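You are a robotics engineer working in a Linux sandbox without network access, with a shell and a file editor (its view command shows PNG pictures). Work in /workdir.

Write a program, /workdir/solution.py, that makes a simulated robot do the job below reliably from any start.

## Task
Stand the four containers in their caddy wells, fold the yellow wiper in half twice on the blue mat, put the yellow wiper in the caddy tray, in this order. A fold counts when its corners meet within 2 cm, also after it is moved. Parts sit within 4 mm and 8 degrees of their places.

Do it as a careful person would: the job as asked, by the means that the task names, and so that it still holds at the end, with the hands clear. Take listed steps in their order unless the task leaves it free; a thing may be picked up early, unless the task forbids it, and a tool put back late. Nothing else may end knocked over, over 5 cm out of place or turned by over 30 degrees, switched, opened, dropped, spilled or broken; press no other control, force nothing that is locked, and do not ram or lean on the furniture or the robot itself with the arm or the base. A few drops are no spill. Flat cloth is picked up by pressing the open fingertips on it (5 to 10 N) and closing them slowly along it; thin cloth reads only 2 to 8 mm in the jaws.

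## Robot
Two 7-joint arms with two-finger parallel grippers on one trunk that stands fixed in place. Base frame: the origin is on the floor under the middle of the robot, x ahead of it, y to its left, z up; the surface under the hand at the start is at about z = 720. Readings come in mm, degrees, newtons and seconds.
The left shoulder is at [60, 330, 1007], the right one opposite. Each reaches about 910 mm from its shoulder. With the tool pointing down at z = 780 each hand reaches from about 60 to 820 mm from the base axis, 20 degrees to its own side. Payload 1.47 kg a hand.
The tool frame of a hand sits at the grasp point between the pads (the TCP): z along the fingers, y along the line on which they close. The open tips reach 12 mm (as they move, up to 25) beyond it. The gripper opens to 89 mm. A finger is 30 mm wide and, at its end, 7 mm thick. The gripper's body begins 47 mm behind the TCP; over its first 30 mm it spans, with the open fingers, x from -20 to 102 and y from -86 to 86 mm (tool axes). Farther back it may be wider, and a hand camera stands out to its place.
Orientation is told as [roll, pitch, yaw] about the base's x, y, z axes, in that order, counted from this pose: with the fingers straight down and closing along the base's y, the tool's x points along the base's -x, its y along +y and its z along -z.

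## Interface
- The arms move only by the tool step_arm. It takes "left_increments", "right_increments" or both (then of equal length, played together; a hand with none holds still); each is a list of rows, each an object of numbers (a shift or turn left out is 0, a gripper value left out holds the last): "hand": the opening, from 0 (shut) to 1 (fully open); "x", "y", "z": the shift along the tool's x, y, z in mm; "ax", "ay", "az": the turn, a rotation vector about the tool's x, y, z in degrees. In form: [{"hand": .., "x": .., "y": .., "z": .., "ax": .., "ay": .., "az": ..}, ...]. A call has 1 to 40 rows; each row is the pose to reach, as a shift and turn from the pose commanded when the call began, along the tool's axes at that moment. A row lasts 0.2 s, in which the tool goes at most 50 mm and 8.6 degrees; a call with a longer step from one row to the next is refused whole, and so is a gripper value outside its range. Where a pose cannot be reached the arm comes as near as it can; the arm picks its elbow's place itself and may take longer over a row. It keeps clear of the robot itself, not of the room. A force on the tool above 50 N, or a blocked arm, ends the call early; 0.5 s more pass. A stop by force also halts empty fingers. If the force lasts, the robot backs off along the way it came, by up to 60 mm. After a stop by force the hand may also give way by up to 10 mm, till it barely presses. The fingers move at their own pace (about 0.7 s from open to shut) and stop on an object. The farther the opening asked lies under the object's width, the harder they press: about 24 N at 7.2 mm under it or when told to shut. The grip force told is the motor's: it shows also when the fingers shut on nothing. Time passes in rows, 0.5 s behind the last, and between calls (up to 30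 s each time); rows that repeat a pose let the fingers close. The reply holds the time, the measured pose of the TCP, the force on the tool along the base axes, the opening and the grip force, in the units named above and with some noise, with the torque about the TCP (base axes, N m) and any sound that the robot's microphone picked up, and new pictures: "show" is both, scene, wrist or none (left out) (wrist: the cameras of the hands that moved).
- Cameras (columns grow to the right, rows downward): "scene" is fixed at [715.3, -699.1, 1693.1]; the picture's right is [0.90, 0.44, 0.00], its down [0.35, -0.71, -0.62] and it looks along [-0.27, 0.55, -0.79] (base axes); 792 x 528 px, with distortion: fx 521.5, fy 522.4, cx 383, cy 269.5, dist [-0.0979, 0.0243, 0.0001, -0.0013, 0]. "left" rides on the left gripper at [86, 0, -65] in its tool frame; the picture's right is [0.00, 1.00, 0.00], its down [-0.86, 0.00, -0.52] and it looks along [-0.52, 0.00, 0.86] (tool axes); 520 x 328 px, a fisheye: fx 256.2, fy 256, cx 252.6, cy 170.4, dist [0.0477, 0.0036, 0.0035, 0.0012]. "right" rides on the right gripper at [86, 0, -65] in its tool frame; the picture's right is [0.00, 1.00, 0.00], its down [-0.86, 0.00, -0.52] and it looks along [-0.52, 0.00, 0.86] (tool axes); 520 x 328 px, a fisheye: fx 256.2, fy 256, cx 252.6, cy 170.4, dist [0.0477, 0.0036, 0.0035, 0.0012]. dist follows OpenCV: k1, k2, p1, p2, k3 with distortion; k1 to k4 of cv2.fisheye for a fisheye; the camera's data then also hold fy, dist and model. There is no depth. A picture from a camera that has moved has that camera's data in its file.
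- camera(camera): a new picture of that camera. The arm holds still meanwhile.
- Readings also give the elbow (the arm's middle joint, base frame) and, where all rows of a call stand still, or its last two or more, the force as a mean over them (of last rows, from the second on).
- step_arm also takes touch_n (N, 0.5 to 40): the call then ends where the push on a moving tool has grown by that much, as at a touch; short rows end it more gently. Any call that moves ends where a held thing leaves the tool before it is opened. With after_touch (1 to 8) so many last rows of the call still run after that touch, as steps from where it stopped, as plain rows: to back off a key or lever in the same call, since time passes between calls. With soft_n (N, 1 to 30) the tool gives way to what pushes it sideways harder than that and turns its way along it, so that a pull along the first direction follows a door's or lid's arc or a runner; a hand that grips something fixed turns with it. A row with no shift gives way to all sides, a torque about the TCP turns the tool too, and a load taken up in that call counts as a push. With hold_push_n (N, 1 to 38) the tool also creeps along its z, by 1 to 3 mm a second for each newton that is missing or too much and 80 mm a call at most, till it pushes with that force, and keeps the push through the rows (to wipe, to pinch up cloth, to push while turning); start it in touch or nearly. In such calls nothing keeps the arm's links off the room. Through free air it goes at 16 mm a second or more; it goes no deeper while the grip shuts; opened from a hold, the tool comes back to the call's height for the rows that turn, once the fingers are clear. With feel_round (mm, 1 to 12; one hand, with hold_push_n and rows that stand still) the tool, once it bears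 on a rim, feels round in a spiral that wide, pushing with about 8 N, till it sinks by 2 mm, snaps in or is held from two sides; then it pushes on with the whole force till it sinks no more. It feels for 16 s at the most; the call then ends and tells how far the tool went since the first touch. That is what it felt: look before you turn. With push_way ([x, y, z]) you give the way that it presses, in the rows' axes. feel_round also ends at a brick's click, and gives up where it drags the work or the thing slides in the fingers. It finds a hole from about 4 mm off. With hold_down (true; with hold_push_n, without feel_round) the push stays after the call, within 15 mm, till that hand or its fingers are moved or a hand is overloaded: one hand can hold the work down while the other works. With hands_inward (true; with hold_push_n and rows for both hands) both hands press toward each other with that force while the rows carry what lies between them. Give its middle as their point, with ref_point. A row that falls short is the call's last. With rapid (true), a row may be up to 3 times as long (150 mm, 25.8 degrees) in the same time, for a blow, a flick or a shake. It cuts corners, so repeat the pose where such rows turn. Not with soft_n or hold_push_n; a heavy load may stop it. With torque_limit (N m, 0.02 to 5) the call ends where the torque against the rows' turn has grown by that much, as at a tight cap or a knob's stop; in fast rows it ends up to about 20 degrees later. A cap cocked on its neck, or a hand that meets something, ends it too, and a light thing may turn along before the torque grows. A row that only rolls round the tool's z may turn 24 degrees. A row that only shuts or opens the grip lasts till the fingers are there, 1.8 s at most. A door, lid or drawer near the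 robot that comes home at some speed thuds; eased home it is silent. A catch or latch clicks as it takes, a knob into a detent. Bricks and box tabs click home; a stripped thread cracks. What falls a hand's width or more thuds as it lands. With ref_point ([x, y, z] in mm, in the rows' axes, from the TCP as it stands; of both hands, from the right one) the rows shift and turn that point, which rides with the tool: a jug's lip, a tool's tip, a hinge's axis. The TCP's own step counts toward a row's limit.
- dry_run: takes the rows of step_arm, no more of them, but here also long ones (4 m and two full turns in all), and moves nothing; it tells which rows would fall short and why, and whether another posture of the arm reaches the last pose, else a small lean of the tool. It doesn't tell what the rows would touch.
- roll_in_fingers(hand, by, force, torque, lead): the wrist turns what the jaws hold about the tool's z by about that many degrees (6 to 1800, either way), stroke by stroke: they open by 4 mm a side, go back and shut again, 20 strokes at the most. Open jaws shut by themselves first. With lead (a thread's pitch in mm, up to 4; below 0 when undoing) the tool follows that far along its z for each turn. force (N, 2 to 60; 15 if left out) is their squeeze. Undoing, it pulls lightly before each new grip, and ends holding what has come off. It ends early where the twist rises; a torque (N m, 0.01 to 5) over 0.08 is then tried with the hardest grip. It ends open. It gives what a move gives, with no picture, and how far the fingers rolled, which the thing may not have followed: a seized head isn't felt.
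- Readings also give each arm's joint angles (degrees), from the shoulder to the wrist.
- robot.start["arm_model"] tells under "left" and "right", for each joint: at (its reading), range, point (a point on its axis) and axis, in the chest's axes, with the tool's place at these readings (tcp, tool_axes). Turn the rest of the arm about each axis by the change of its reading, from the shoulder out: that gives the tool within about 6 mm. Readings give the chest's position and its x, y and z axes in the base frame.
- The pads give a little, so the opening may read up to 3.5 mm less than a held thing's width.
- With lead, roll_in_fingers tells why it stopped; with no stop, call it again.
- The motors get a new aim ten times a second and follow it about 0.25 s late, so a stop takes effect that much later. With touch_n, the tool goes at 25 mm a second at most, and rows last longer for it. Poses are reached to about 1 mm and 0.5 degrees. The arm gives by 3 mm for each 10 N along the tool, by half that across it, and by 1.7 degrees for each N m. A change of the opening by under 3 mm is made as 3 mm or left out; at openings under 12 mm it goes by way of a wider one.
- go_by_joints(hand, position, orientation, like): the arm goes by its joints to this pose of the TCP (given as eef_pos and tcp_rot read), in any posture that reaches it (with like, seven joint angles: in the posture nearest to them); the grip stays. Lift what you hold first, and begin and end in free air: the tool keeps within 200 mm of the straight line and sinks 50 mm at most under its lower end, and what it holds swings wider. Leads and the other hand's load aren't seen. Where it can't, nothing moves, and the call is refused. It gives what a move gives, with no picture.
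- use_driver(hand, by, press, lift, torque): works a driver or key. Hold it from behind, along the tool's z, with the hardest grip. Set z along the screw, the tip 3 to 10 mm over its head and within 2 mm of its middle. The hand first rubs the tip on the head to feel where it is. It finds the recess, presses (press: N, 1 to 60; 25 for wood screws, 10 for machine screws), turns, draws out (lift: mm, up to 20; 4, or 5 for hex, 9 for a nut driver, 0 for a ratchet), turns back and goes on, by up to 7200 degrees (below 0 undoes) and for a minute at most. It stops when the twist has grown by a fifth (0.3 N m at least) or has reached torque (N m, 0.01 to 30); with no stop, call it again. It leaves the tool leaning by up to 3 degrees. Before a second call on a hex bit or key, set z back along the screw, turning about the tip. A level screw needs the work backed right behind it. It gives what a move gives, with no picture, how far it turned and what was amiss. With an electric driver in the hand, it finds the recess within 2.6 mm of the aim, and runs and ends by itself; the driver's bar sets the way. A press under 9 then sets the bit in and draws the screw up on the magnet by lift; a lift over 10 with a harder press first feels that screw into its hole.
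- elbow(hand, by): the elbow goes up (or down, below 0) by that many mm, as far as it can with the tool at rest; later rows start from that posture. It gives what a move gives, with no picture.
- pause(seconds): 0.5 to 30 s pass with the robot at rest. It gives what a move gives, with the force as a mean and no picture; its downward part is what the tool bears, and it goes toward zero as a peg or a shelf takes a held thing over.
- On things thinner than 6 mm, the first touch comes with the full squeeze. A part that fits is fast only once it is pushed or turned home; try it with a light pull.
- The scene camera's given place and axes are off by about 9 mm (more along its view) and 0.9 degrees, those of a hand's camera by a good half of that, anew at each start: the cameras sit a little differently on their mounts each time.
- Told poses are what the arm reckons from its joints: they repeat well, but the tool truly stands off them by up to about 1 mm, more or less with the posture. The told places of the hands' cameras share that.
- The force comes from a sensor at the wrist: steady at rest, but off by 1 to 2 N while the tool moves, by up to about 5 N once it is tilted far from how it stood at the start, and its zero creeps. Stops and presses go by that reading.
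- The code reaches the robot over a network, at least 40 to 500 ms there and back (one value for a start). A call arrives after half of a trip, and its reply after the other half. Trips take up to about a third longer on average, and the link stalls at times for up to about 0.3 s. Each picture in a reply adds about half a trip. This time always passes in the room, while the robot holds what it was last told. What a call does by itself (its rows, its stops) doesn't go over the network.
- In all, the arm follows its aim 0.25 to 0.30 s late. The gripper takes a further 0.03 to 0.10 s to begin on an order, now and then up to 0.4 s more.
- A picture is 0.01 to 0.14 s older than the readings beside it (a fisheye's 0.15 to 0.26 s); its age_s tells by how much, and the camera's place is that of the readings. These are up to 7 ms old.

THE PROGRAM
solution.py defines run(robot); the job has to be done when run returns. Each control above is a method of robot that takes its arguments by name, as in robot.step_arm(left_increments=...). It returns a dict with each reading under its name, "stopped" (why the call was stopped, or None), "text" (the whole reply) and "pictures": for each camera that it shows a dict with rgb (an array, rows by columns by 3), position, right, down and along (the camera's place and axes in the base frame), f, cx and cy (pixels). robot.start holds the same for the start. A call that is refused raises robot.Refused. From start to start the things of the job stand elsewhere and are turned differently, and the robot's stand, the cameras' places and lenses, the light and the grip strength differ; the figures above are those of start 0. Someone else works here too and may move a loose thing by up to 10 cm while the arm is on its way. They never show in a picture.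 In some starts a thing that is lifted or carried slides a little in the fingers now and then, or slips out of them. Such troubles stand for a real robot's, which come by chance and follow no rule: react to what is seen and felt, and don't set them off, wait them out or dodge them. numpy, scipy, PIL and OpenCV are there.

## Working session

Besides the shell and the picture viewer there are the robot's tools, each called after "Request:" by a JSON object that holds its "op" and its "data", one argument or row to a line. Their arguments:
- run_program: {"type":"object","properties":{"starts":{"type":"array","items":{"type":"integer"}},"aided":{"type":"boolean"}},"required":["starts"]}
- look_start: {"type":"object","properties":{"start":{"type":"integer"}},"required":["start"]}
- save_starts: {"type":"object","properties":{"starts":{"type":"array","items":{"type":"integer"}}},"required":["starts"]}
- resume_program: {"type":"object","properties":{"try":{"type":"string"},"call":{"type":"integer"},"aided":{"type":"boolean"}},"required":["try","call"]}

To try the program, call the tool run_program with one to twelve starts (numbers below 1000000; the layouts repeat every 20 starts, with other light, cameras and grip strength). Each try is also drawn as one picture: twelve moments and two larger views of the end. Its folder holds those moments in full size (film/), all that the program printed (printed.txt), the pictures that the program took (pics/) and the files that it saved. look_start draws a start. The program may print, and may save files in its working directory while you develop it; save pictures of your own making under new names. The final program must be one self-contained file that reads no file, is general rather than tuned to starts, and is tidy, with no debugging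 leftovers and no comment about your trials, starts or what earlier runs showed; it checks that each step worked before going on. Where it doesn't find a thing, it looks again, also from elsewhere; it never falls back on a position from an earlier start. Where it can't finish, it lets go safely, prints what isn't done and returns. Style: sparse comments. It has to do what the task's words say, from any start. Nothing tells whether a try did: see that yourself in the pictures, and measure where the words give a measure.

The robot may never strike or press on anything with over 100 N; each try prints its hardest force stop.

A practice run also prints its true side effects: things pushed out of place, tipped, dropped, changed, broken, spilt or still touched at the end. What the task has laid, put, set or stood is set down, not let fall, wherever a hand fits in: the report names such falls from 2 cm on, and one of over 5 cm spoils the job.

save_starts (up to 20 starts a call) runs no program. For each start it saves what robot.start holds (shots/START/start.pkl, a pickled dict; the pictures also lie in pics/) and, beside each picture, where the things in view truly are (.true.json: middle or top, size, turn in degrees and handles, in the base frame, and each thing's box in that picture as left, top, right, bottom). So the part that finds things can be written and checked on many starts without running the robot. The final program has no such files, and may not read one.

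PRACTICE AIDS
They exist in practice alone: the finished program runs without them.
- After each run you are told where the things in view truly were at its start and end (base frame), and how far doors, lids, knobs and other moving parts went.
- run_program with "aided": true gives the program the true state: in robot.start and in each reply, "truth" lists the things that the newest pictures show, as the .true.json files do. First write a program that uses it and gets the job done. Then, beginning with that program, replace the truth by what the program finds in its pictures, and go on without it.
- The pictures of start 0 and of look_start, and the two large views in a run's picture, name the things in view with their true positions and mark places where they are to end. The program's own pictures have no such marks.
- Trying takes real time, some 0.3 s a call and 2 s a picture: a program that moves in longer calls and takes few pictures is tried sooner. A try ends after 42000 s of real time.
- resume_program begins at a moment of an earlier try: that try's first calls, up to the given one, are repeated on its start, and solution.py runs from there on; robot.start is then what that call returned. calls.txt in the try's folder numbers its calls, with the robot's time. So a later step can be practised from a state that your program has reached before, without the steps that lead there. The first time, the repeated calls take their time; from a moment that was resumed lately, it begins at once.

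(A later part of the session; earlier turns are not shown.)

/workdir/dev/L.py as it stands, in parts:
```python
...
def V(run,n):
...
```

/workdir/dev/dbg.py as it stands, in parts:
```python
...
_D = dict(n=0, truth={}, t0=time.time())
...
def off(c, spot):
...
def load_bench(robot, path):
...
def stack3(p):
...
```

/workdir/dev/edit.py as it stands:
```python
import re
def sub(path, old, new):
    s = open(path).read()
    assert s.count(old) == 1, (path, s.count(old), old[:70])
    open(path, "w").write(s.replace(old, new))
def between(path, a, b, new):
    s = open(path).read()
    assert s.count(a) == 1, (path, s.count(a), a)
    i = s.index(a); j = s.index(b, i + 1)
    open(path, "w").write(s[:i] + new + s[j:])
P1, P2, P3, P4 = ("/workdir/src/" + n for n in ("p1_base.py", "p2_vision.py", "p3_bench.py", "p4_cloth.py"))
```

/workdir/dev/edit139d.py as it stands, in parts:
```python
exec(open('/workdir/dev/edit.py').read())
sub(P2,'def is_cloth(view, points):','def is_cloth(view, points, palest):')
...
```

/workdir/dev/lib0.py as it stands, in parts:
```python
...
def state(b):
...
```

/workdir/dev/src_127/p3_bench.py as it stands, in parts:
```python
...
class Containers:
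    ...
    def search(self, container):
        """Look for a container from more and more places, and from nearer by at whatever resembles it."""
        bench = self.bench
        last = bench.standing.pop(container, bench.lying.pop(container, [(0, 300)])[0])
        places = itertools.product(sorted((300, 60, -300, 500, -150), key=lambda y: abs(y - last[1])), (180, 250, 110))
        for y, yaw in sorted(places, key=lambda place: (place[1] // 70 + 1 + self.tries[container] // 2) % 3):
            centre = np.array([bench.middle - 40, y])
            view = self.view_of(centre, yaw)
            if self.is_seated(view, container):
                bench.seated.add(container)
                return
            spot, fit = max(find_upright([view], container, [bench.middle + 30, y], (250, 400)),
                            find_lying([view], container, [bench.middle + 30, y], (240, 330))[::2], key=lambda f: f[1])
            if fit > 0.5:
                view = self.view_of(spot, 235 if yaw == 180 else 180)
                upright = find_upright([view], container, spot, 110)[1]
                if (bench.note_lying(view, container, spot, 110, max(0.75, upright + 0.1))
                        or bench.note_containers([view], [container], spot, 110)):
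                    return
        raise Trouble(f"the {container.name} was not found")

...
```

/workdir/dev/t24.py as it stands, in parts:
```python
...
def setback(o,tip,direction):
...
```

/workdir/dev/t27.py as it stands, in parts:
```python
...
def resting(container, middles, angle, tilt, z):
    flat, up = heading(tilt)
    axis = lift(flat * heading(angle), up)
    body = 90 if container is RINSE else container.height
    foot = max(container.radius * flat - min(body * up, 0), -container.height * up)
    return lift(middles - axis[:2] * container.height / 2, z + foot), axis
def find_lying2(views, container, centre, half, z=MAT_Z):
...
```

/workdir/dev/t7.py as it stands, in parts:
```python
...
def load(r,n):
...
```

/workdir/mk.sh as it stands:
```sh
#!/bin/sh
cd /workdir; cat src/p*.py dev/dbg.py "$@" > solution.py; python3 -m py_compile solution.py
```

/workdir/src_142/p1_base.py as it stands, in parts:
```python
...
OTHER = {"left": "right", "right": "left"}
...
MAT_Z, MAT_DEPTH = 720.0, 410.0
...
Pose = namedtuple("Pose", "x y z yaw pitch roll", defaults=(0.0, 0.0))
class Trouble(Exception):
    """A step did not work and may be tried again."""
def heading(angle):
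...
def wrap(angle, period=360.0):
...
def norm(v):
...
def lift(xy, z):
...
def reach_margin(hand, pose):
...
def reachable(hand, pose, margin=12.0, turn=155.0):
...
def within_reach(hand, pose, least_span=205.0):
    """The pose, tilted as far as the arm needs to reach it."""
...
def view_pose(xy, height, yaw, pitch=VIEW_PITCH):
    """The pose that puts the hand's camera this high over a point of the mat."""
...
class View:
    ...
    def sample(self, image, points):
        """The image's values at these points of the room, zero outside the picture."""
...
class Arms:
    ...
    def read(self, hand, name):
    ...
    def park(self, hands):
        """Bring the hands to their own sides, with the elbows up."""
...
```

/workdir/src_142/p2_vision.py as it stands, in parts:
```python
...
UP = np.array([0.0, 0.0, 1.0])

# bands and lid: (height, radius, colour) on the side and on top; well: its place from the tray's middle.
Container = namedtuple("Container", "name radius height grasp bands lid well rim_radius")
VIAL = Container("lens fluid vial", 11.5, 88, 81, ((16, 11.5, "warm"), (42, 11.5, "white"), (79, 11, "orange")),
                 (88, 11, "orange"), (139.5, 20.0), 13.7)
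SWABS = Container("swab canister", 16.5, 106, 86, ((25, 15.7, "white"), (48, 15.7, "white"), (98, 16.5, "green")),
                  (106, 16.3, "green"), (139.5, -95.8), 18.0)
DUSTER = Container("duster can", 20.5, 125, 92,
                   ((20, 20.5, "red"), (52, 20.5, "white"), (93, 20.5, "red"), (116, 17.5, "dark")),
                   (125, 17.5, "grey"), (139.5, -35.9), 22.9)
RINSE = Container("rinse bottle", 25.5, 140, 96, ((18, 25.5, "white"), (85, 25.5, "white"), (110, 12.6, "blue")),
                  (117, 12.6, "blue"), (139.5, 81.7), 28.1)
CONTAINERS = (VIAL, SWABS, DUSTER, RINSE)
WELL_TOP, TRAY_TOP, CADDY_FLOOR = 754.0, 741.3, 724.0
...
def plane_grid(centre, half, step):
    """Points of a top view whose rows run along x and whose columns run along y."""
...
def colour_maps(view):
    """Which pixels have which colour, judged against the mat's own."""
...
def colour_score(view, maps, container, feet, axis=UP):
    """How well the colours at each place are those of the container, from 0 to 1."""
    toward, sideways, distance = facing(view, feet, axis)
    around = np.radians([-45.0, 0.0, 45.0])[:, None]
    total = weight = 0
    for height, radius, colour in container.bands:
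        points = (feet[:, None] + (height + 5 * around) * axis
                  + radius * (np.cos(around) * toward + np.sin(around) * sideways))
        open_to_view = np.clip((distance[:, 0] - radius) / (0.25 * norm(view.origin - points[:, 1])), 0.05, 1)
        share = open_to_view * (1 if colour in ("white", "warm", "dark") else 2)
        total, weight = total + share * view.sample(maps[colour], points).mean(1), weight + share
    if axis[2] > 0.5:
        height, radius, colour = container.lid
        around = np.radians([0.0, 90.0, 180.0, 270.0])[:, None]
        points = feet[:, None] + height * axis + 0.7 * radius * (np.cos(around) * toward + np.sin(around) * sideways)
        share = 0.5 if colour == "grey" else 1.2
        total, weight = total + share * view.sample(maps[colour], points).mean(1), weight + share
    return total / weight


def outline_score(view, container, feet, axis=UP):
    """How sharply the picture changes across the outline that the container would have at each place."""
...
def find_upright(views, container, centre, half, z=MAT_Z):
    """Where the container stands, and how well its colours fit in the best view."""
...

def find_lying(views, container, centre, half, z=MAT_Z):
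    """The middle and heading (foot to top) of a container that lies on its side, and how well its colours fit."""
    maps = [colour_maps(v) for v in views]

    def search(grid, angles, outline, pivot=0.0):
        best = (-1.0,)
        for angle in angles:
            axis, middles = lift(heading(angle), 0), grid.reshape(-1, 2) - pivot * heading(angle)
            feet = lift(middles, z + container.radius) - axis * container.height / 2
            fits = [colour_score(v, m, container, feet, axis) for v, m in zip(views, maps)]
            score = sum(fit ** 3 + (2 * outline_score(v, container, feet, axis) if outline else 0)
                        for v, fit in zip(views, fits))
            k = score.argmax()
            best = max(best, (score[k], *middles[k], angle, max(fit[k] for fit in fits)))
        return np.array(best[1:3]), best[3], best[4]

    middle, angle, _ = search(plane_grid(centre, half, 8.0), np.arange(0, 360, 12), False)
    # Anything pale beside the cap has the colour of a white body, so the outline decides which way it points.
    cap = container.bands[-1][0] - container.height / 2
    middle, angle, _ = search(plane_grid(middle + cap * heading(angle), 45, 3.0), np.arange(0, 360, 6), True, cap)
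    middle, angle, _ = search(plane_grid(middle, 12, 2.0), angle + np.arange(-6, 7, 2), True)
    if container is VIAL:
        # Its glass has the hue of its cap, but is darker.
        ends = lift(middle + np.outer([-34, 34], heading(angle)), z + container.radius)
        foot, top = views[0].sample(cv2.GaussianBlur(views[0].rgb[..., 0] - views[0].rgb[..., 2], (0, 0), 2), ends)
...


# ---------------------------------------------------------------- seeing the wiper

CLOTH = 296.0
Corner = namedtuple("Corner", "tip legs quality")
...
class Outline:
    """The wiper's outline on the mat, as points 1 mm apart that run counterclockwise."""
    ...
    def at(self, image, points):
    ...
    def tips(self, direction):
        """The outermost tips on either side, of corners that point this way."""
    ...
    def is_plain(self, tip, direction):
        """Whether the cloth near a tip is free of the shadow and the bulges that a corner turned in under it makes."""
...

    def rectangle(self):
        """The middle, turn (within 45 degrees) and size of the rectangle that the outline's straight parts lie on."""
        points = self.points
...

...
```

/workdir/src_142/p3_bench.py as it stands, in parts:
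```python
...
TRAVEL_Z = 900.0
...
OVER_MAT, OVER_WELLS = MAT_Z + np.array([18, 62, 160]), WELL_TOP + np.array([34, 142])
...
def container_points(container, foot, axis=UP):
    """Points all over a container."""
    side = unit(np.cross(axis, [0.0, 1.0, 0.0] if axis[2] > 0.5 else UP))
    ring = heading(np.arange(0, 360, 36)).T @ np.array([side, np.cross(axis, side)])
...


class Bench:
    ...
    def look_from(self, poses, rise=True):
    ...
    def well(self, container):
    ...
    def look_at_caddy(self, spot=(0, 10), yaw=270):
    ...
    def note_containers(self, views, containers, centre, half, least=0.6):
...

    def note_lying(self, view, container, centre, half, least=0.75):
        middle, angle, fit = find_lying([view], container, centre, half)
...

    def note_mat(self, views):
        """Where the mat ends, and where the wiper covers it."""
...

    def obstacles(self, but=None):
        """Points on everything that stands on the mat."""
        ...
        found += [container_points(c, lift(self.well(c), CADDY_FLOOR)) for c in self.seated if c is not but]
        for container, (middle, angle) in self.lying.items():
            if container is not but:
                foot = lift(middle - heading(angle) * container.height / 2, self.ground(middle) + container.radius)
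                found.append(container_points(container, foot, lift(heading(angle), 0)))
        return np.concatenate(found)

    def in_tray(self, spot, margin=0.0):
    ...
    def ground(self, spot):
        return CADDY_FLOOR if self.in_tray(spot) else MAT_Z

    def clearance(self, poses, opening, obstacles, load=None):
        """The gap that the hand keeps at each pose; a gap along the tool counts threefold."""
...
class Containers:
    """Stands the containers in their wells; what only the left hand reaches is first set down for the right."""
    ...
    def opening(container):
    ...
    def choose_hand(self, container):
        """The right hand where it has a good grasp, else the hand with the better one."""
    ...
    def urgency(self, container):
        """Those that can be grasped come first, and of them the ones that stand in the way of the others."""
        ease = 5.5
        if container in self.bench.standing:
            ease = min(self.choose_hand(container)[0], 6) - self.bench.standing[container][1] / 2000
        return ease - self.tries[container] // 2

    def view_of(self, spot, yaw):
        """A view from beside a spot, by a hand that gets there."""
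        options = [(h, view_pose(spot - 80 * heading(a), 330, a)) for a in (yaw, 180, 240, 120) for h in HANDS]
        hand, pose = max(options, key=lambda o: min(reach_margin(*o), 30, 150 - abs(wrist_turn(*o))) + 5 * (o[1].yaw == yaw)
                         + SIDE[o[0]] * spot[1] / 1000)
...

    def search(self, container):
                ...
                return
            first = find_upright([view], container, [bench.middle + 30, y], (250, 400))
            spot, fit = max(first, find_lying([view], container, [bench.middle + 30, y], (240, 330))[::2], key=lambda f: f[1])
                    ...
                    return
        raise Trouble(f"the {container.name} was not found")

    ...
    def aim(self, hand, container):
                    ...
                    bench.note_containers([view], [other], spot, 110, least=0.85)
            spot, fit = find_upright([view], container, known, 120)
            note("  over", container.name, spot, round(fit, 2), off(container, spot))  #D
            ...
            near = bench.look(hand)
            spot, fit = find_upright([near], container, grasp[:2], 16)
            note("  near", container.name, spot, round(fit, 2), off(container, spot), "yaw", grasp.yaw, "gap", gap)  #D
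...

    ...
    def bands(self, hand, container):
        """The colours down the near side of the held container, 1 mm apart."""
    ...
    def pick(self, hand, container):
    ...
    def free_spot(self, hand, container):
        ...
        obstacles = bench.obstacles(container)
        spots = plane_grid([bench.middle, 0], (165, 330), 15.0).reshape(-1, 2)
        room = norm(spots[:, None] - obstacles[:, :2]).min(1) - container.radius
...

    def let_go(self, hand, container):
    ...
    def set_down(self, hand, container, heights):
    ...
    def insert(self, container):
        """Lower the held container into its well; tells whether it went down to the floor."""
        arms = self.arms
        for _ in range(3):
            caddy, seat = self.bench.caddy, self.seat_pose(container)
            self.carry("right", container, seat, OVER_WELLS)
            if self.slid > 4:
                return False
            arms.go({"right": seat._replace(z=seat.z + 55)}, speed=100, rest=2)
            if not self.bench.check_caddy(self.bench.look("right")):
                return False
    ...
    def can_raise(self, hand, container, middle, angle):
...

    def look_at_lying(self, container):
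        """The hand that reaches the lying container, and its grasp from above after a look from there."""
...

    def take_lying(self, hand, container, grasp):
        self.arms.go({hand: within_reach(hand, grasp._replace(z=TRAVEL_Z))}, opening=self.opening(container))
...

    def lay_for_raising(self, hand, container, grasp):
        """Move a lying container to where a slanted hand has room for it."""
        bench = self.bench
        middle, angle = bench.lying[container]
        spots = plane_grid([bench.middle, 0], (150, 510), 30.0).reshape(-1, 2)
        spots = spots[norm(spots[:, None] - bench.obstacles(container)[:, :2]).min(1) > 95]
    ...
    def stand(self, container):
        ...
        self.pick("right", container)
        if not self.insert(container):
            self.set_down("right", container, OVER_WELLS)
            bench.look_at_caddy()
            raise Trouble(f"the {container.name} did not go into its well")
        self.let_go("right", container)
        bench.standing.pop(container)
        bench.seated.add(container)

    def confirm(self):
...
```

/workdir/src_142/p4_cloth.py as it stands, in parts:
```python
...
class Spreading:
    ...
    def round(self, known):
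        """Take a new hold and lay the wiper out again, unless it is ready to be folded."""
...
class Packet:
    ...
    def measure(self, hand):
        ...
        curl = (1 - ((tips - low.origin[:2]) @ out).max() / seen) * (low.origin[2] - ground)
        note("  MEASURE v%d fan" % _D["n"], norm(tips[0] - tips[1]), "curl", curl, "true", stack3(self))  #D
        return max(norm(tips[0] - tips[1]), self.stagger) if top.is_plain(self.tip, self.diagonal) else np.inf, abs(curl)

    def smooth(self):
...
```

```bash
cd /workdir; cat > dev/edit143.py <<'E'
exec(open('/workdir/dev/edit.py').read())
between(P2, "def find_lying(", "\n\n# ---------------------------------------------------------------- seeing the wiper", '''def likeness(views, maps, container, feet, axis=UP):
    """How well colours and outline together fit the container at each place."""
    return np.mean([colour_score(v, m, container, feet, axis) ** 3 + 2 * outline_score(v, container, feet, axis)
                    for v, m in zip(views, maps)], 0)


def resting(container, middles, angle, tilt=0.0, z=MAT_Z):
    """The feet and the axis of a container that lies at these places, flat or propped up at one end."""
    level, rise = heading(tilt)
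    axis = lift(level * heading(angle), rise)
    foot = max(container.radius * level - min(container.body * rise, 0), -container.height * rise)
    return lift(middles - axis[:2] * container.height / 2, z + foot), axis


def find_lying(views, container, centre, half):
    """The middle and heading (foot to top) of a lying container and how well its colours fit, 0 if it rather stands."""
    maps = [colour_maps(v) for v in views]

    def colours(feet, axis):
        return [colour_score(v, m, container, feet, axis) for v, m in zip(views, maps)]

    def search(grid, angles, tilts, pivot=0.0, rough=False):
        best = (-1.0,)
        for angle, tilt in itertools.product(angles, tilts):
            middles = grid.reshape(-1, 2) - pivot * heading(angle)
            rest = resting(container, middles, angle, tilt)
            score = np.power(colours(*rest), 3).sum(0) if rough else likeness(views, maps, container, *rest)
            best = max(best, (score.max() - abs(tilt) / 200, *middles[score.argmax()], angle, tilt))
        return np.array(best[1:3]), *best[3:]

    middle, angle, _ = search(plane_grid(centre, half, 8.0), np.arange(0, 360, 12), [0], rough=True)
    # Anything pale beside the cap has the colour of a white body, so the outline decides which way it points.
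    cap = container.bands[-1][0] - container.height / 2
    middle, angle, tilt = search(plane_grid(middle + cap * heading(angle), 45, 3.0), np.arange(0, 360, 6), (0, -22, 22), cap)
    middle, angle, tilt = search(plane_grid(middle, 12, 2.0), angle + np.arange(-6, 7, 2), tilt + np.array([-11, 0, 11]))
    if container is VIAL:
        # Its glass has the hue of its cap, but is darker.
        foot, axis = resting(container, middle, angle, tilt)
        warmth = cv2.GaussianBlur(views[-1].rgb[..., 0] - views[-1].rgb[..., 2], (0, 0), 2)
        if np.diff(views[-1].sample(warmth, foot + np.outer([10, 78], axis))) < 0:
            angle, tilt = (angle + 180) % 360, -tilt
    middle, angle, tilt = search(plane_grid(middle, 8, 1.0), angle + np.arange(-2, 2.1), [tilt])
    lying, standing = resting(container, middle[None], angle, tilt), lift([find_upright(views, container, middle, 90)[0]], MAT_Z)
    lies = likeness(views, maps, container, *lying) > likeness(views, maps, container, standing)
    note("  likeness", likeness(views, maps, container, *lying)[0], likeness(views, maps, container, standing)[0], tilt)  #D
    return middle, angle, np.max(colours(*lying) * lies)
''')
sub(P2, '''# bands and lid: (height, radius, colour) on the side and on top; well: its place from the tray's middle.
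Container = namedtuple("Container", "name radius height grasp bands lid well rim_radius")
VIAL = Container("lens fluid vial", 11.5, 88, 81, (''', '''# body: the height of its wide part; bands and lid: (height, radius, colour) on the side and on top;
# well: its place from the tray's middle.
Container = namedtuple("Container", "name radius height body grasp bands lid well rim_radius")
VIAL = Container("lens fluid vial", 11.5, 88, 88, 81, (''')
sub(P2, '"swab canister", 16.5, 106, 86,', '"swab canister", 16.5, 106, 106, 86,')
sub(P2, '"duster can", 20.5, 125, 92,', '"duster can", 20.5, 125, 125, 92,')
sub(P2, '"rinse bottle", 25.5, 140, 96,', '"rinse bottle", 25.5, 140, 90, 96,')
sub(P3, '''    body = 90 if container is RINSE else container.height
    rings = [(h, container.radius) for h in np.linspace(10, body, 5)] + [(container.height, 2.0), container.lid[:2]]
''', '''    rings = [(h, container.radius) for h in np.linspace(10, container.body, 5)]
    rings += [(container.height, 2.0), container.lid[:2]]
''')
sub(P2, "    if axis[2] > 0.5:", "    if axis is UP:")
sub(P3, "if axis[2] > 0.5 else UP", "if axis is UP else UP")
between(P3, "    def note_lying(", "    def note_mat(", '''    def note_lying(self, views, container, centre):
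        middle, angle, fit = find_lying(views, container, centre, 120)
        note("  lying?", container.name, middle, angle, round(fit, 2), off(container, middle))  #D
        if fit > 0.72:
            self.lying[container] = middle, angle
        return fit > 0.72

''')
sub(P3, '''        for container, (middle, angle) in self.lying.items():
            if container is not but:
                foot = lift(middle - heading(angle) * container.height / 2, self.ground(middle) + container.radius)
                found.append(container_points(container, foot, lift(heading(angle), 0)))
''', '''        found += [container_points(c, *resting(c, middle, angle, z=self.ground(middle)))
                  for c, (middle, angle) in self.lying.items() if c is not but]
''')
between(P3, "            first = find_upright([view], container, [bench.middle + 30, y], (250, 400))", "        raise Trouble(f\"the {container.name} was not found\")", '''            spot, fit = max(find_upright([view], container, [bench.middle + 30, y], (250, 400)),
                            find_lying([view], container, [bench.middle + 30, y], (240, 330))[::2], key=lambda f: f[1])
            if fit > 0.5:
                views = [view, self.view_of(spot, 235 if yaw == 180 else 180)]
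                if bench.note_lying(views, container, spot) or bench.note_containers(views, [container], spot, 130):
                    return
''')
sub(P3, '''        options = [(h, view_pose(spot - 80 * heading(a), 330, a)) for a in (yaw, 180, 240, 120) for h in HANDS]
''', '''        spot = np.minimum(spot, [self.bench.middle + 150, np.inf])
        options = [(h, view_pose(spot - 80 * heading(a), 330, a)) for a in (yaw, 180, 240, 120) for h in HANDS]
''')
sub(P3, '''        ease = 5.5
        if container in self.bench.standing:
            ease = min(self.choose_hand(container)[0], 6) - self.bench.standing[container][1] / 2000
        return ease - self.tries[container] // 2
''', '''        bench, ease = self.bench, 5.5
        if container in bench.standing:
            ease = min(self.choose_hand(container)[0], 6) - bench.standing[container][1] / 2000
        elif container in bench.lying and norm(bench.lying[container][0] - bench.caddy[:2]) < 280:
            ease = 6.5
        return ease - self.tries[container] // 2
''')
sub(P3, "spots = plane_grid([bench.middle, 0], (165, 330), 15.0).reshape(-1, 2)", "spots = plane_grid([bench.middle - 30, 0], (135, 330), 15.0).reshape(-1, 2)")
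between(P3, "    def look_at_lying(", "    def take_lying(", '''    def lying_grasp(self, container):
        """The hand that best takes a lying container from above, its grasp and the gap that it keeps."""
        bench = self.bench
        middle, angle = bench.lying[container]
        options = [(h, within_reach(h, Pose(*middle, bench.ground(middle) + 28, angle + turn), 178))
                   for h in HANDS for turn in (0, 180)]
        options = [(h, p._replace(z=p.z + 0.4 * norm(p[4:]))) for h, p in options if reachable(h, p, 0) and norm(p[4:]) < 17]
        if not options:
            raise Trouble(f"the {container.name} lies out of reach")
        gaps = bench.clearance([p for _, p in options], self.opening(container), bench.obstacles(container))
        ease = [0.02 * reach_margin(h, p) - abs(p.roll) - 0.3 * abs(p.pitch) for h, p in options]
        best = np.argmax(np.minimum(gaps, 15) + ease)
        return *options[best], gaps[best]

    def look_at_lying(self, container):
        """Look at a lying container from over it till two looks agree."""
        bench, views = self.bench, []
        for _ in range(3):
            (middle, angle), (hand, grasp, _) = bench.lying[container], self.lying_grasp(container)
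            over = within_reach(hand, grasp._replace(x=min(grasp.x, bench.middle + 170), z=TRAVEL_Z))
            self.arms.park([OTHER[hand]])
            views.append(bench.look_from({hand: over})[hand])
            if not bench.note_lying(views[-2:], container, middle):
                break
            seen, heads = bench.lying[container]
            if norm(seen - middle) < 18 and abs(wrap(heads - angle)) < 15:
                return
        raise Trouble(f"the {container.name} does not lie where it was seen")

    def clear_round(self, container):
        """Take those containers out of their wells again that keep the hand from a lying one."""
        bench = self.bench
        distances = {c: norm(bench.well(c) - bench.lying[container][0]) for c in bench.seated}
        for other in sorted(distances, key=distances.get):
            note("  clear?", other.name, distances[other], self.lying_grasp(container))  #D
            if distances[other] < 125 and self.lying_grasp(container)[2] < 2:
                bench.seated.remove(other)
                bench.standing[other] = bench.well(other)
                self.pick("right", other)
                self.set_down("right", other, OVER_WELLS)

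''')
sub(P3, '''    def lay_for_raising(self, hand, container, grasp):
        """Move a lying container to where a slanted hand has room for it."""
        bench = self.bench
        middle, angle = bench.lying[container]
''', '''    def lay_for_raising(self, container):
        """Move a lying container to where a slanted hand has room for it."""
        bench = self.bench
        (middle, angle), (hand, grasp, _) = bench.lying[container], self.lying_grasp(container)
''')
sub(P3, '''        for _ in range(3):
            hand, grasp = self.look_at_lying(container)
            hands = [h for h in (hand, *HANDS) if self.can_raise(h, container, *bench.lying[container])]
            if hands:
                break
            self.lay_for_raising(hand, container, grasp)
''', '''        self.clear_round(container)
        for _ in range(3):
            self.look_at_lying(container)
            hands = [h for h in (self.lying_grasp(container)[0], *HANDS) if self.can_raise(h, container, *bench.lying[container])]
            if hands:
                break
            self.lay_for_raising(container)
''')
sub(P3, '''        if not self.insert(container):
            self.set_down("right", container, OVER_WELLS)
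            bench.look_at_caddy()
            raise Trouble(f"the {container.name} did not go into its well")
        self.let_go("right", container)
        bench.standing.pop(container)
        bench.seated.add(container)
''', '''        if self.insert(container):
            self.let_go("right", container)
            bench.standing.pop(container)
            bench.seated.add(container)
        else:
            note("TROUBLE not inserted", container.name)  #D
            self.set_down("right", container, OVER_WELLS)
            bench.look_at_caddy()
''')
E
python3 dev/edit143.py; cat > dev/t28.py <<'E'
exec(open('/workdir/dev/L.py').read())
import re
LAST=[]
def note(*a): LAST[:]=a[1:]
names={c.name:c for c in CONTAINERS}
for f in sorted(glob.glob('/workdir/runs/*/log.txt')):
    run=f.split('/')[-2]; k=0
    for l in open(f):
        m=re.match(r"  lying\? (.*?) \[(.*?)\] (\S+) (\S+) \('v(\d+)', (.*)\)",l)
        if not m or m[6]=='None' or int(run[:3])<100: continue
        k+=1
        if k>5 and run!='116_start8': break
        try: v,t=V(run,int(m[5]))
        except Exception: continue
        c=names[m[1]]; T=t.get(c.name)
        if not T: continue
        mid=np.array(m[2].split(),float)
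        out=[]
        for vs in ([v],[V(run,int(m[5])-1)[0],v]):
            p,a,fit=find_lying(vs,c,mid,120); out+=[(p-T['centre'][:2]).round(),a,round(fit,2),np.array(LAST),'|']
        print(run,m[5],c.name[:5],T.get('tilt',0),*out,flush=True)
E
timeout 570 python3 dev/t28.py | sed 's/np.float[0-9]*//g; s/  */ /g'
```

```text
112_start13 27 swab 89 [-0. 1.] 202.0 1.0 [ 2.13 1.05 -11. ] | [-0. 1.] 203.0 0.99 [ 2.07 0.82 -11. ] |
112_start13 28 swab 89 [-2. -1.] 198.0 1.0 [2.27 0.88 0. ] | [-1. -1.] 199.0 1.0 [2.12 0.9 0. ] |
112_start13 29 swab 89 [-2. -1.] 198.0 1.0 [2.37 0.88 0. ] | [-2. -1.] 198.0 1.0 [2.31 0.9 0. ] |
112_start13 31 swab 89 [-0. -2.] 196.0 0.99 [ 2.34 1.09 -11. ] | [-0. 0.] 198.0 1.0 [2.22 1.06 0. ] |
112_start13 32 swab 89 [-2. -1.] 198.0 1.0 [2.35 0.87 0. ] | [-2. -1.] 198.0 1.0 [2.29 0.92 0. ] |
112_start3 26 swab 34 [-29. -7.] 36.0 0.0 [1.78 2. 0. ] | [-15. 42.] 303.0 0.99 [ 1.56 1.43 33. ] |
112_start3 27 swab 34 [-17. -5.] 325.0 1.0 [ 1.89 1.16 -22. ] | [-10. -23.] 330.0 0.0 [ 1.27 1.38 -22. ] |
112_start3 28 swab 34 [-26. 81.] 157.0 1.0 [2.07 1.21 0. ] | [-19. -8.] 331.0 0.99 [ 1.27 1.12 -11. ] |
112_start3 29 swab 34 [-28. 119.] 304.0 1.0 [1.83 1.49 0. ] | [-26. 78.] 154.0 1.0 [1.29 1.29 0. ] |
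112_start3 31 swab 34 [-21. 56.] 284.0 0.0 [ 1.99 2.08 22. ] | [-21. 54.] 289.0 1.0 [ 1.46 1.39 22. ] |
112_start7 34 rinse 0 [ 28. -20.] 176.0 0.0 [ 1.47 2.33 -11. ] | [ 24. -15.] 186.0 0.0 [0.97 2.19 0. ] |
112_start7 43 rinse 0 [-7. -2.] 196.0 0.0 [ 1.69 2.34 -22. ] | [-1. -1.] 51.0 0.0 [0.92 1.92 0. ] |
112_start9 11 lens 0 [-31. -34.] 49.0 0.0 [ 1.5 1.91 11. ] | [-31. -14.] 24.0 0.0 [ 1.49 2.07 22. ] |
115_start0 12 lens 0 [4. 7.] 237.0 0.0 [ 1.11 1.81 -11. ] | [-1. -6.] 300.0 0.0 [0.81 1.89 0. ] |
115_start0 36 swab 0 [-27. 15.] 282.0 0.0 [1.69 1.88 0. ] | [-23. 30.] 283.0 0.99 [ 1.41 1.2 -22. ] |
115_start0 74 swab 0 [-62. 7.] 332.0 0.0 [ 1.72 2.22 11. ] | [ 2. 43.] 240.0 0.0 [1.16 2.22 0. ] |
115_start1 27 duste 0 [-85. -80.] 38.0 0.0 [0.92 1.84 0. ] | [-85. -81.] 39.0 0.0 [0.78 1.83 0. ] |
115_start13 18 lens 0 [-46. -13.] 344.0 0.0 [1.1 1.91 0. ] | [ 4. -2.] 324.0 0.0 [ 0.76 1.66 11. ] |
115_start19 11 lens 90 [-1. -2.] 107.0 0.99 [ 2.32 1.8 -11. ] | [-1. -1.] 107.0 0.98 [2.3 1.13 0. ] |
115_start19 22 duste 0 [-19. -29.] 58.0 0.0 [ 1.05 2.01 33. ] | [-49. -11.] 10.0 0.0 [ 0.84 1.99 22. ] |
115_start19 40 lens 90 [-1. -1.] 107.0 0.99 [2.3 1.55 0. ] | [-1. -1.] 107.0 0.99 [2.33 1.15 0. ] |
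115_start19 42 lens 90 [-1. -1.] 107.0 0.99 [2.32 1.76 0. ] | [-1. -1.] 107.0 0.99 [2.32 1.33 0. ] |
115_start19 44 lens 90 [-1. -1.] 106.0 0.99 [2.26 1.71 0. ] | [-1. -1.] 107.0 0.98 [2.23 1.22 0. ] |
115_start3 28 duste 0 [-78. -91.] 48.0 0.0 [1.01 1.79 0. ] | [-97. -33.] 24.0 0.0 [0.98 1.98 0. ] |
115_start7 32 duste 0 [-93. -70.] 29.0 0.0 [0.92 1.98 0. ] | [-70. 45.] 330.0 0.0 [0.92 1.95 0. ] |
115_start8 22 swab 89 [ 0. -2.] 70.0 1.0 [2.28 1.06 0. ] | [-0. -3.] 70.0 0.99 [1.99 0.63 0. ] |
115_start8 33 swab 89 [-1. -1.] 70.0 1.0 [2.39 0.95 0. ] | [-1. -1.] 70.0 1.0 [1.19 0.47 0. ] |
115_start8 34 swab 89 [ 0. -2.] 135.0 1.0 [2.51 1.09 0. ] | [76. 4.] 70.0 1.0 [1.31 0.65 0. ] |
115_start9 151 rinse 0 [-33. -54.] 59.0 0.0 [1.46 2.47 0. ] | [-20. -7.] 197.0 0.0 [ 1.25 2.37 -11. ] |
116_start0 15 lens 0 [2. 9.] 245.0 0.0 [ 1.1 1.87 -22. ] | [-25. -33.] 55.0 0.0 [0.72 1.47 0. ] |
116_start0 20 lens 0 [-47. 4.] 356.0 0.0 [0.76 1.83 0. ] | [11. 6.] 193.0 0.0 [ 0.8 1.98 11. ] |
116_start0 50 rinse 0 [ 8. 14.] 244.0 0.0 [1.06 2.37 0. ] | [-6. 18.] 247.0 0.0 [0.97 2.29 0. ] |
116_start0 55 rinse 0 [10. -6.] 156.0 0.0 [1.1 2.26 0. ] | [ 18. -10.] 155.0 0.0 [ 1.06 2.17 11. ] |
116_start19 12 swab 0 [1. 4.] 237.0 0.0 [1.04 1.65 0. ] | [5. 5.] 225.0 0.0 [ 1.1 2.07 -22. ] |
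116_start19 34 duste 0 [1. 3.] 233.0 0.0 [0.82 2.01 0. ] | [-36. -35.] 41.0 0.0 [0.74 1.97 0. ] |
116_start3 28 duste 90 [-1. 2.] 324.0 1.0 [2.27 0.98 0. ] | [-1. 2.] 324.0 1.0 [2.29 0.87 0. ] |
116_start3 42 duste 90 [-1. 2.] 324.0 1.0 [2.19 0.75 0. ] | [-1. 2.] 324.0 1.0 [1.1 0.38 0. ] |
116_start3 44 duste 90 [-3. 3.] 324.0 0.99 [2.24 1.01 0. ] | [-2. 2.] 324.0 1.0 [2.25 0.58 0. ] |
116_start3 45 duste 90 [-1. 1.] 324.0 1.0 [2.17 0.43 0. ] | [-3. 2.] 324.0 1.0 [2.19 0.86 0. ] |
116_start3 46 duste 90 [4. 1.] 179.0 1.0 [2.35 1.12 0. ] | [4. 1.] 179.0 1.0 [1.44 0.75 0. ] |
116_start5 24 swab 89 [1. 5.] 292.0 1.0 [ 2.49 1.06 -11. ] | [1. 6.] 292.0 1.0 [ 2.49 0.82 -11. ] |
116_start5 44 duste 0 [-115. -112.] 50.0 0.17 [1.06 0.37 0. ] | [-86. 4.] 351.0 0.0 [0.93 2.11 0. ] |
116_start5 51 swab 89 [-0. 2.] 295.0 1.0 [2.49 1.12 0. ] | [1. 1.] 296.0 1.0 [1.72 0.9 0. ] |
116_start5 52 swab 89 [-0. -1.] 135.0 1.0 [2.51 1.04 0. ] | [-0. -1.] 135.0 1.0 [1.26 0.52 0. ] |
116_start5 53 swab 89 [-0. -1.] 90.0 1.0 [2.45 1.03 0. ] | [-0. -2.] 90.0 1.0 [1.46 0.98 0. ] |
116_start8 36 lens 90 [ 3. -1.] 112.0 0.99 [ 2.27 1.5 -11. ] | [ 2. -3.] 110.0 0.98 [2.23 1.29 0. ] |
116_start8 37 lens 90 [ 3. -1.] 110.0 0.99 [2.2 1.44 0. ] | [ 3. -2.] 109.0 0.98 [2.17 1.3 0. ] |
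116_start8 38 lens 90 [-0. -1.] 109.0 0.99 [ 2.36 1.34 -22. ] | [ 1. -1.] 110.0 0.98 [2.04 1.11 0. ] |
116_start8 44 lens 90 [ 2. -2.] 41.0 0.98 [ 2.19 1.31 -11. ] | [-0. -2.] 38.0 0.99 [2.22 1.04 0. ] |
116_start8 45 lens 90 [ 1. -2.] 39.0 1.0 [2.18 1.38 0. ] | [-0. -2.] 39.0 0.99 [2.18 1.23 0. ] |
116_start8 46 lens 90 [-1. 0.] 38.0 0.99 [2.3 1.28 0. ] | [-0. -1.] 39.0 0.98 [2.05 1.08 0. ] |
116_start8 47 lens 90 [ 1. -2.] 38.0 0.99 [2.2 1.36 0. ] | [-0. -1.] 39.0 0.98 [2.06 1.07 0. ] |
116_start8 49 lens 90 [-0. -2.] 38.0 0.98 [2.19 1.26 0. ] | [-0. -2.] 38.0 0.98 [2.19 1.03 0. ] |
116_start8 50 lens 90 [-1. 0.] 38.0 0.99 [2.3 1.28 0. ] | [-0. 0.] 39.0 0.99 [2.17 1.06 0. ] |
116_start8 51 lens 90 [ 1. -2.] 38.0 0.99 [2.2 1.33 0. ] | [-0. -1.] 38.0 0.97 [2.06 1.07 0. ] |
116_start8 52 lens 90 [-0. -1.] 315.0 1.0 [2.23 1.48 0. ] | [-41. -5.] 38.0 0.99 [1.35 0.88 0. ] |
116_start8 53 lens 90 [-1. -1.] 315.0 1.0 [2.22 1.42 0. ] | [-2. -2.] 315.0 1.0 [2.07 1.36 0. ] |
116_start8 54 lens 90 [0. 0.] 315.0 1.0 [2.26 1.46 0. ] | [ 0. -1.] 316.0 0.99 [2.08 1.11 0. ] |
116_start8 55 lens 90 [-1. -1.] 315.0 1.0 [2.24 1.45 0. ] | [-1. 0.] 315.0 0.99 [2.08 1.12 0. ] |
116_start8 57 lens 90 [1. 1.] 314.0 0.99 [ 2.27 1.51 -11. ] | [-1. 1.] 316.0 0.98 [1.98 1.31 0. ] |
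116_start8 68 lens 90 [0. 0.] 315.0 1.0 [2.27 1.43 0. ] | [0. 0.] 315.0 1.0 [1.13 0.72 0. ] |
116_start8 69 lens 90 [-1. -1.] 315.0 1.0 [2.22 1.43 0. ] | [ 0. -1.] 315.0 0.99 [2.14 1.14 0. ] |
116_start8 70 lens 90 [0. 0.] 315.0 1.0 [2.26 1.47 0. ] | [ 0. -1.] 315.0 0.99 [2.15 1.15 0. ] |
116_start8 72 lens 90 [-1. 0.] 315.0 0.98 [2.25 1.5 0. ] | [-1. 1.] 316.0 0.98 [2. 1.28 0. ] |
116_start8 73 lens 90 [0. 0.] 315.0 1.0 [2.26 1.41 0. ] | [0. 1.] 314.0 0.98 [ 2.24 1.22 -11. ] |
116_start8 74 lens 90 [-1. -1.] 314.0 1.0 [2.23 1.41 0. ] | [ 0. -1.] 315.0 0.99 [2.1 1.11 0. ] |
116_start8 75 lens 90 [1. 1.] 315.0 1.0 [2.26 1.42 0. ] | [ 0. -0.] 315.0 0.98 [2.08 1.11 0. ] |
116_start8 77 lens 90 [ 0. -1.] 315.0 0.99 [2.29 1.21 0. ] | [ 0. -1.] 316.0 0.99 [2.29 1.07 0. ] |
116_start8 78 lens 90 [-1. 1.] 315.0 0.99 [ 2.32 1.41 -11. ] | [0. 0.] 315.0 1.0 [2.24 1.02 0. ] |
116_start8 79 lens 90 [-1. -1.] 314.0 0.99 [2.24 1.42 0. ] | [ 0. -0.] 315.0 0.99 [2.1 1.11 0. ] |
116_start8 80 lens 90 [0. 0.] 315.0 0.99 [2.25 1.47 0. ] | [ 0. -1.] 315.0 0.99 [2.1 1.12 0. ] |
116_start8 82 lens 90 [-0. 0.] 315.0 0.99 [2.29 1.21 0. ] | [ 0. -2.] 315.0 0.98 [2.26 0.88 0. ] |
116_start8 83 lens 90 [ 1. -0.] 315.0 1.0 [2.25 1.42 0. ] | [ 1. -0.] 315.0 1.0 [2.24 0.91 0. ] |
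116_start8 84 lens 90 [-1. -1.] 315.0 1.0 [2.22 1.4 0. ] | [ 0. -1.] 315.0 0.98 [2.09 1.11 0. ] |
```

```bash
cd /workdir; ls runs/142_start50 | grep -v "^v0\|^v1" | head; grep -n "25[0-3]\.\|14[01]\." runs/142_start50/calls.txt | cut -c1-150 | head; cat > dev/r1.py <<'E'
def run(robot):
    try:
        b = load_bench(robot, "/workdir/runs/142_start50/bench.pkl")
        b.seated = {VIAL, SWABS, DUSTER}
        Containers(b).run()
        note("RESULT", len(b.seated), b.arms.state["t"])
    except Exception as t:
        import traceback; note("CRASH", traceback.format_exc()[-900:])
CONTAINER_TRIES = 4
E
./mk.sh dev/r1.py
```

```text
bench.pkl
calls.txt
film
film.png
log.txt
pics
printed.txt
solution.py
86:86 141.1 s step_arm
152:152 250.0 s step_arm
153:153 251.2 s step_arm
154:154 252.5 s step_arm
```

Request:
{"op": "resume_program", "data": {
  "try": "142_start50",
  "call": 154,
  "aided": true
}}

```text
start 50: the program ran to its end; ended at 551 s after 160 calls; force stops 0; side effects: none; picture: runs/143_start50/film.png
truly, at the start (base frame, mm): rinse bottle middle [489.0, 323.0, 790.0], turned 167.0 degrees; swab canister middle [549.0, 109.0, 773.0], turned 19.0 degrees; duster can middle [368.0, 360.0, 782.0], turned -30.0 degrees; lens fluid vial middle [503.0, 161.0, 764.0], turned -130.0 degrees; yellow wiper middle [430.0, -32.0, 737.0], its own corners [[449.0, 29.0, 721.0], [531.0, -13.0, 735.0], [369.0, -139.0, 721.0], [372.0, 30.0, 721.0]], 30% lying open; blue mat top [480.0, -30.0, 720.0], turned -90.0 degrees; caddy tray top [420.0, -340.0, 724.0], turned -90.0 degrees; wipe-down caddy middle [456.0, -340.0, 737.0], turned -90.0 degrees; laser line leaflet middle [791.0, -50.0, 853.0], turned 90.0 degrees
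truly, at the end (base frame, mm): rinse bottle middle [560.0, -258.0, 794.0], turned -61.0 degrees; swab canister middle [561.0, -437.0, 777.0], turned 19.0 degrees; duster can middle [560.0, -377.0, 786.0], turned 1.0 degrees; lens fluid vial middle [560.0, -320.0, 768.0], turned -135.0 degrees; yellow wiper middle [430.0, -32.0, 737.0], its own corners [[449.0, 29.0, 721.0], [531.0, -13.0, 735.0], [369.0, -139.0, 721.0], [372.0, 30.0, 721.0]], 30% lying open; blue mat top [480.0, -30.0, 720.0], turned -90.0 degrees; caddy tray top [420.0, -341.0, 724.0], turned -90.0 degrees; wipe-down caddy middle [456.0, -341.0, 737.0], turned -90.0 degrees
```

```bash
cd /workdir; grep -v "^  T \|^  elbow\|sag\|route\|  over\|  near\|  see " runs/143_start50/log.txt | sed 's/np.float64//g' | cut -c1-170 | head -60; cat dev/t25.py
```

```text
  seated? rinse bottle [-16. -16.] 0.00
  likeness 0.93 0.25 0
  seated? rinse bottle [-16. -16.] 0.00
  likeness 1.48 0.76 0
  seated? rinse bottle [18.5 -8.5] 0.24
  likeness 0.81 0.16 -11
  seated? rinse bottle [ -6.8 -20. ] 0.24
  likeness 1.62 0.66 -22
  seated? rinse bottle [11.3 10.8] 0.19
  likeness 2.04 0.85 -22
  likeness 2.08 0.76 -22
  lying? rinse bottle [ 622.6 -333.8] 313.00 0.95 ('v6', [0.6, 0.2])
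STAND rinse bottle 294.20
  clear? lens fluid vial 63.96 ('right', Pose(x=(622.5834600741719), y=(-333.7856170726032), z=(748.0), yaw=(313.0), pitch=(0.0), roll=(0.0)), (0.0))
TROUBLE the hand met something over the lens fluid vial [ 379.8  549.9 1020.3  179.9    0.3   -0.2] [ 559.9 -327.1  816.6  270.1    0.2    0.4] 307.90
  seated? lens fluid vial [0.6 0.2] 0.98
  seated? rinse bottle [11.8 10.3] 0.19
  likeness 2.03 0.79 -33
  likeness 2.05 0.72 -22
  lying? rinse bottle [ 627.5 -333.2] 312.00 0.93 ('v11', [0.5, 0.8])
STAND rinse bottle 323.00
  clear? lens fluid vial 68.60 ('right', Pose(x=(627.4575560448197), y=(-333.189430113186), z=(748.0), yaw=(312.0), pitch=(0.0), roll=(0.0)), (0.0))
  grip right 22.90 27.8 [ 0.4 -0.2  0.7]
  set True -4.30 [ 0.1 -0.2  1. ]
  clear? duster can 79.52 ('right', Pose(x=(627.4575560448197), y=(-333.189430113186), z=(748.0), yaw=(312.0), pitch=(0.0), roll=(0.0)), (0.0))
  grip right 40.30 27.4 [ 0.2 -0.1  0.4]
  SHORT stopped in row 4 (right hand): the held thing left the tool; the commanded pose is now the measured one [[380, 550, 1020, 180, 0, 0], [511, -149, 879, 230, 0, 0]]
TROUBLE a move ended early (stopped in row 4 (right hand): the held thing left the tool; the comma [ 379.8  550.  1020.1  179.9    0.3   -0.2] [ 510.6 -149.2  879.1  229.
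  seated? duster can [-12.4  13.8] 0.49
  likeness 1.22 2.24 -11
  likeness 1.00 2.28 0
  lying? duster can [ 550.9 -255.7] 113.00 0.00 ('v22', [28.9, -63.7])
  seated? rinse bottle [-3.6 -1.8] 0.24
  likeness 2.26 0.77 0
  likeness 2.27 0.65 0
  lying? rinse bottle [ 692.2 -288.7] 308.00 0.99 ('v24', [0.2, 1.3])
STAND duster can 398.30
  grip right 40.80 23.5 [ 0.5 -0.3  0.8]
  caddy [ 0.6 -0.9 -0.2] 0.53
  down True [-0.1  0.1  0.2  0.2 -0.1  0. ] [-0.1 -0.2  0.3]
STAND lens fluid vial 432.00
  grip right 22.90 27.9 [ 0.  -0.2  0.3]
  caddy [ 0.6 -0.8 -0.1] 0.61
  down True [ 0.5 -0.1  0.1  0.1  0.1  0. ] [ 0.5 -0.2  0.8]
STAND rinse bottle 458.90
  clear? lens fluid vial 135.65 ('right', Pose(x=(692.2438248201345), y=(-288.747789889897), z=(748.0), yaw=(308.0), pitch=(0.0), roll=(0.0)), (-54.58797458329741))
  clear? duster can 158.05 ('right', Pose(x=(692.2438248201345), y=(-288.747789889897), z=(748.0), yaw=(308.0), pitch=(0.0), roll=(0.0)), (-54.58797458329741))
  clear? swab canister 197.40 ('right', Pose(x=(692.2438248201345), y=(-288.747789889897), z=(748.0), yaw=(308.0), pitch=(0.0), roll=(0.0)), (-54.58797458329741))
  likeness 2.47 1.12 0
  lying? rinse bottle [ 693.4 -290.3] 308.00 0.99 ('v37', [1.4, -0.3])
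  likeness 2.18 1.10 0
  lying? rinse bottle [ 599.2 -118.8] 270.00 0.95 ('v38', [0.2, 1.2])
  grip right 49.10 21.2 [ 0.  -0.4  1.1]
  caddy [ 0.2 -0.9 -0.1] 0.36
  down True [ 0.5  0.2  1.3  0.2 -0.2  0. ] [ 0.4 -0.2 -1.4]
  caddy [-0.4 -0.6  0. ] 0.56
  seated? lens fluid vial [0.4 0. ] 0.99
  seated? swab canister [ 0.6 -1.1] 0.93
  seated? duster can [-0.3 -1. ] 0.91
  seated? rinse bottle [ 0.9 -0.4] 0.99
import glob,re,sys
rows=[]
for d in sorted(glob.glob('/workdir/runs/%s_start*'%sys.argv[1])):
    far=None
    for l in open(d+'/log.txt'):
        w=l.split()
        if not w: continue
        if w[0]=='T' and w[1][0]=='v': v=w[1]
        if w[0]=='far': far=float(w[1]); bel=float(re.findall(r'[\d.]+',l.split(':')[1].replace('float64',''))[0]); ws=[]
        if w[0]=='HOLD': h=re.search(r'(\S+) depth (\S+) true (.*)',l).groups()
        if w[0]=='stretch' and far: rows.append((far,float(w[1]),round(bel,2),h,d[-2:],v)); far=None
for r in sorted(rows): 
    if r[0]>270 or r[1]>300: print(r)
```

```bash
cd /workdir; cat > dev/edit143b.py <<'E'
exec(open('/workdir/dev/edit.py').read())
sub(P3, '''        return CADDY_FLOOR if self.in_tray(spot) else MAT_Z
''', '''        in_well = any(norm(spot - self.well(c)) < 12 for c in CONTAINERS)
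        return CADDY_FLOOR if in_well or self.in_tray(spot) else MAT_Z
''')
sub(P3, "find_upright([view], container, known, 120)", "find_upright([view], container, known, 120, bench.ground(known))")
sub(P3, "find_upright([near], container, grasp[:2], 16)", "find_upright([near], container, grasp[:2], 16, bench.ground(known))")
sub(P2, '''    def rectangle(self):''', '''    def setback(self, tip, direction):
        """How far behind a tip the top layer ends, where its edge shows as a dark line."""
        depths, slopes, steps = np.meshgrid(np.arange(9.0, 40), np.linspace(-0.25, 0.25, 11), np.arange(8.0, 50, 2))
        found = 0
        for side in (-45, 45):
            along, out = heading(direction + side), heading(direction - side)
            lines = tip - steps[..., None] * along - (depths + slopes * steps)[..., None] * out
            outer, line, inner = (self.at(self.shade, lines + way * out) for way in (3.5, 0, -3.5))
            dark = np.median((np.minimum(outer, inner) - line) * (self.at(self.depth, lines) > 5), -1).max(0)
            if dark.max() > 0.025:
                found = max(found, depths[0, dark.argmax(), 0])
        return found

    def rectangle(self):''')
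sub(P4, '''        note("  MEASURE v%d fan" % _D["n"], norm(tips[0] - tips[1]), "curl", curl, "true", stack3(self))  #D
        return max(norm(tips[0] - tips[1]), self.stagger) if top.is_plain(self.tip, self.diagonal) else np.inf, abs(curl)
''', '''        spread = norm(tips[0] - tips[1])
        fan = max(spread, self.stagger, spread / 2 + top.setback(self.tip, self.diagonal))
        note("  MEASURE v%d fan" % _D["n"], spread, "curl", curl, "back", top.setback(self.tip, self.diagonal), "true", stack3(self))  #D
        return fan if top.is_plain(self.tip, self.diagonal) else np.inf, abs(curl)
''')
E
python3 dev/edit143b.py; cat > dev/t24b.py <<'E'
exec(open('/workdir/dev/L.py').read())
S=pickle.load(open('/workdir/dev/tips.pkl','rb'))
for s in S:
    if max(s['fan'],s['curl'])>21: continue
    v,_=V(s['run'],s['n']); o=Outline(v,s['tip'],0,s['z']); b=o.setback(s['tip'],s['diag'])
    if b: print(s['run'],s['n'],s['tray'],'true %.0f fan %.0f curl %.0f stag %.0f'%(s['true'],s['fan'],s['curl'],s['stag']),b)
E
python3 dev/t24b.py; python3 dev/t25.py 142 2>&1 | tail -70
```

```text
137_start28 62 True true 13 fan 14 curl 3 stag 4 9.0
137_start31 51 False true 12 fan 10 curl 10 stag 2 9.0
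138_start30 76 False true 18 fan 21 curl 9 stag 10 9.0
138_start32 62 True true 16 fan 4 curl -1 stag 4 11.0
138_start39 62 False true 18 fan 19 curl 7 stag 6 9.0
138_start39 87 True true 18 fan 9 curl 10 stag 6 9.0
142_start47 103 False true 14 fan 15 curl 9 stag 6 9.0
142_start47 108 True true 12 fan 7 curl 10 stag 4 15.0
142_start49 63 True true 23 fan 8 curl 5 stag 4 17.0
Traceback (most recent call last):
  File "/workdir/dev/t25.py", line 9, in <module>
    if w[0]=='far': far=float(w[1]); bel=float(re.findall(r'[\d.]+',l.split(':')[1].replace('float64',''))[0]); ws=[]
                                         ~~~~~^^^^^^^^^^^^^^^^^^^^^^^^^^^^^^^^^^^^^^^^^^^^^^^^^^^^^^^^^^^^^^^^
ValueError: could not convert string to float: '.'
```

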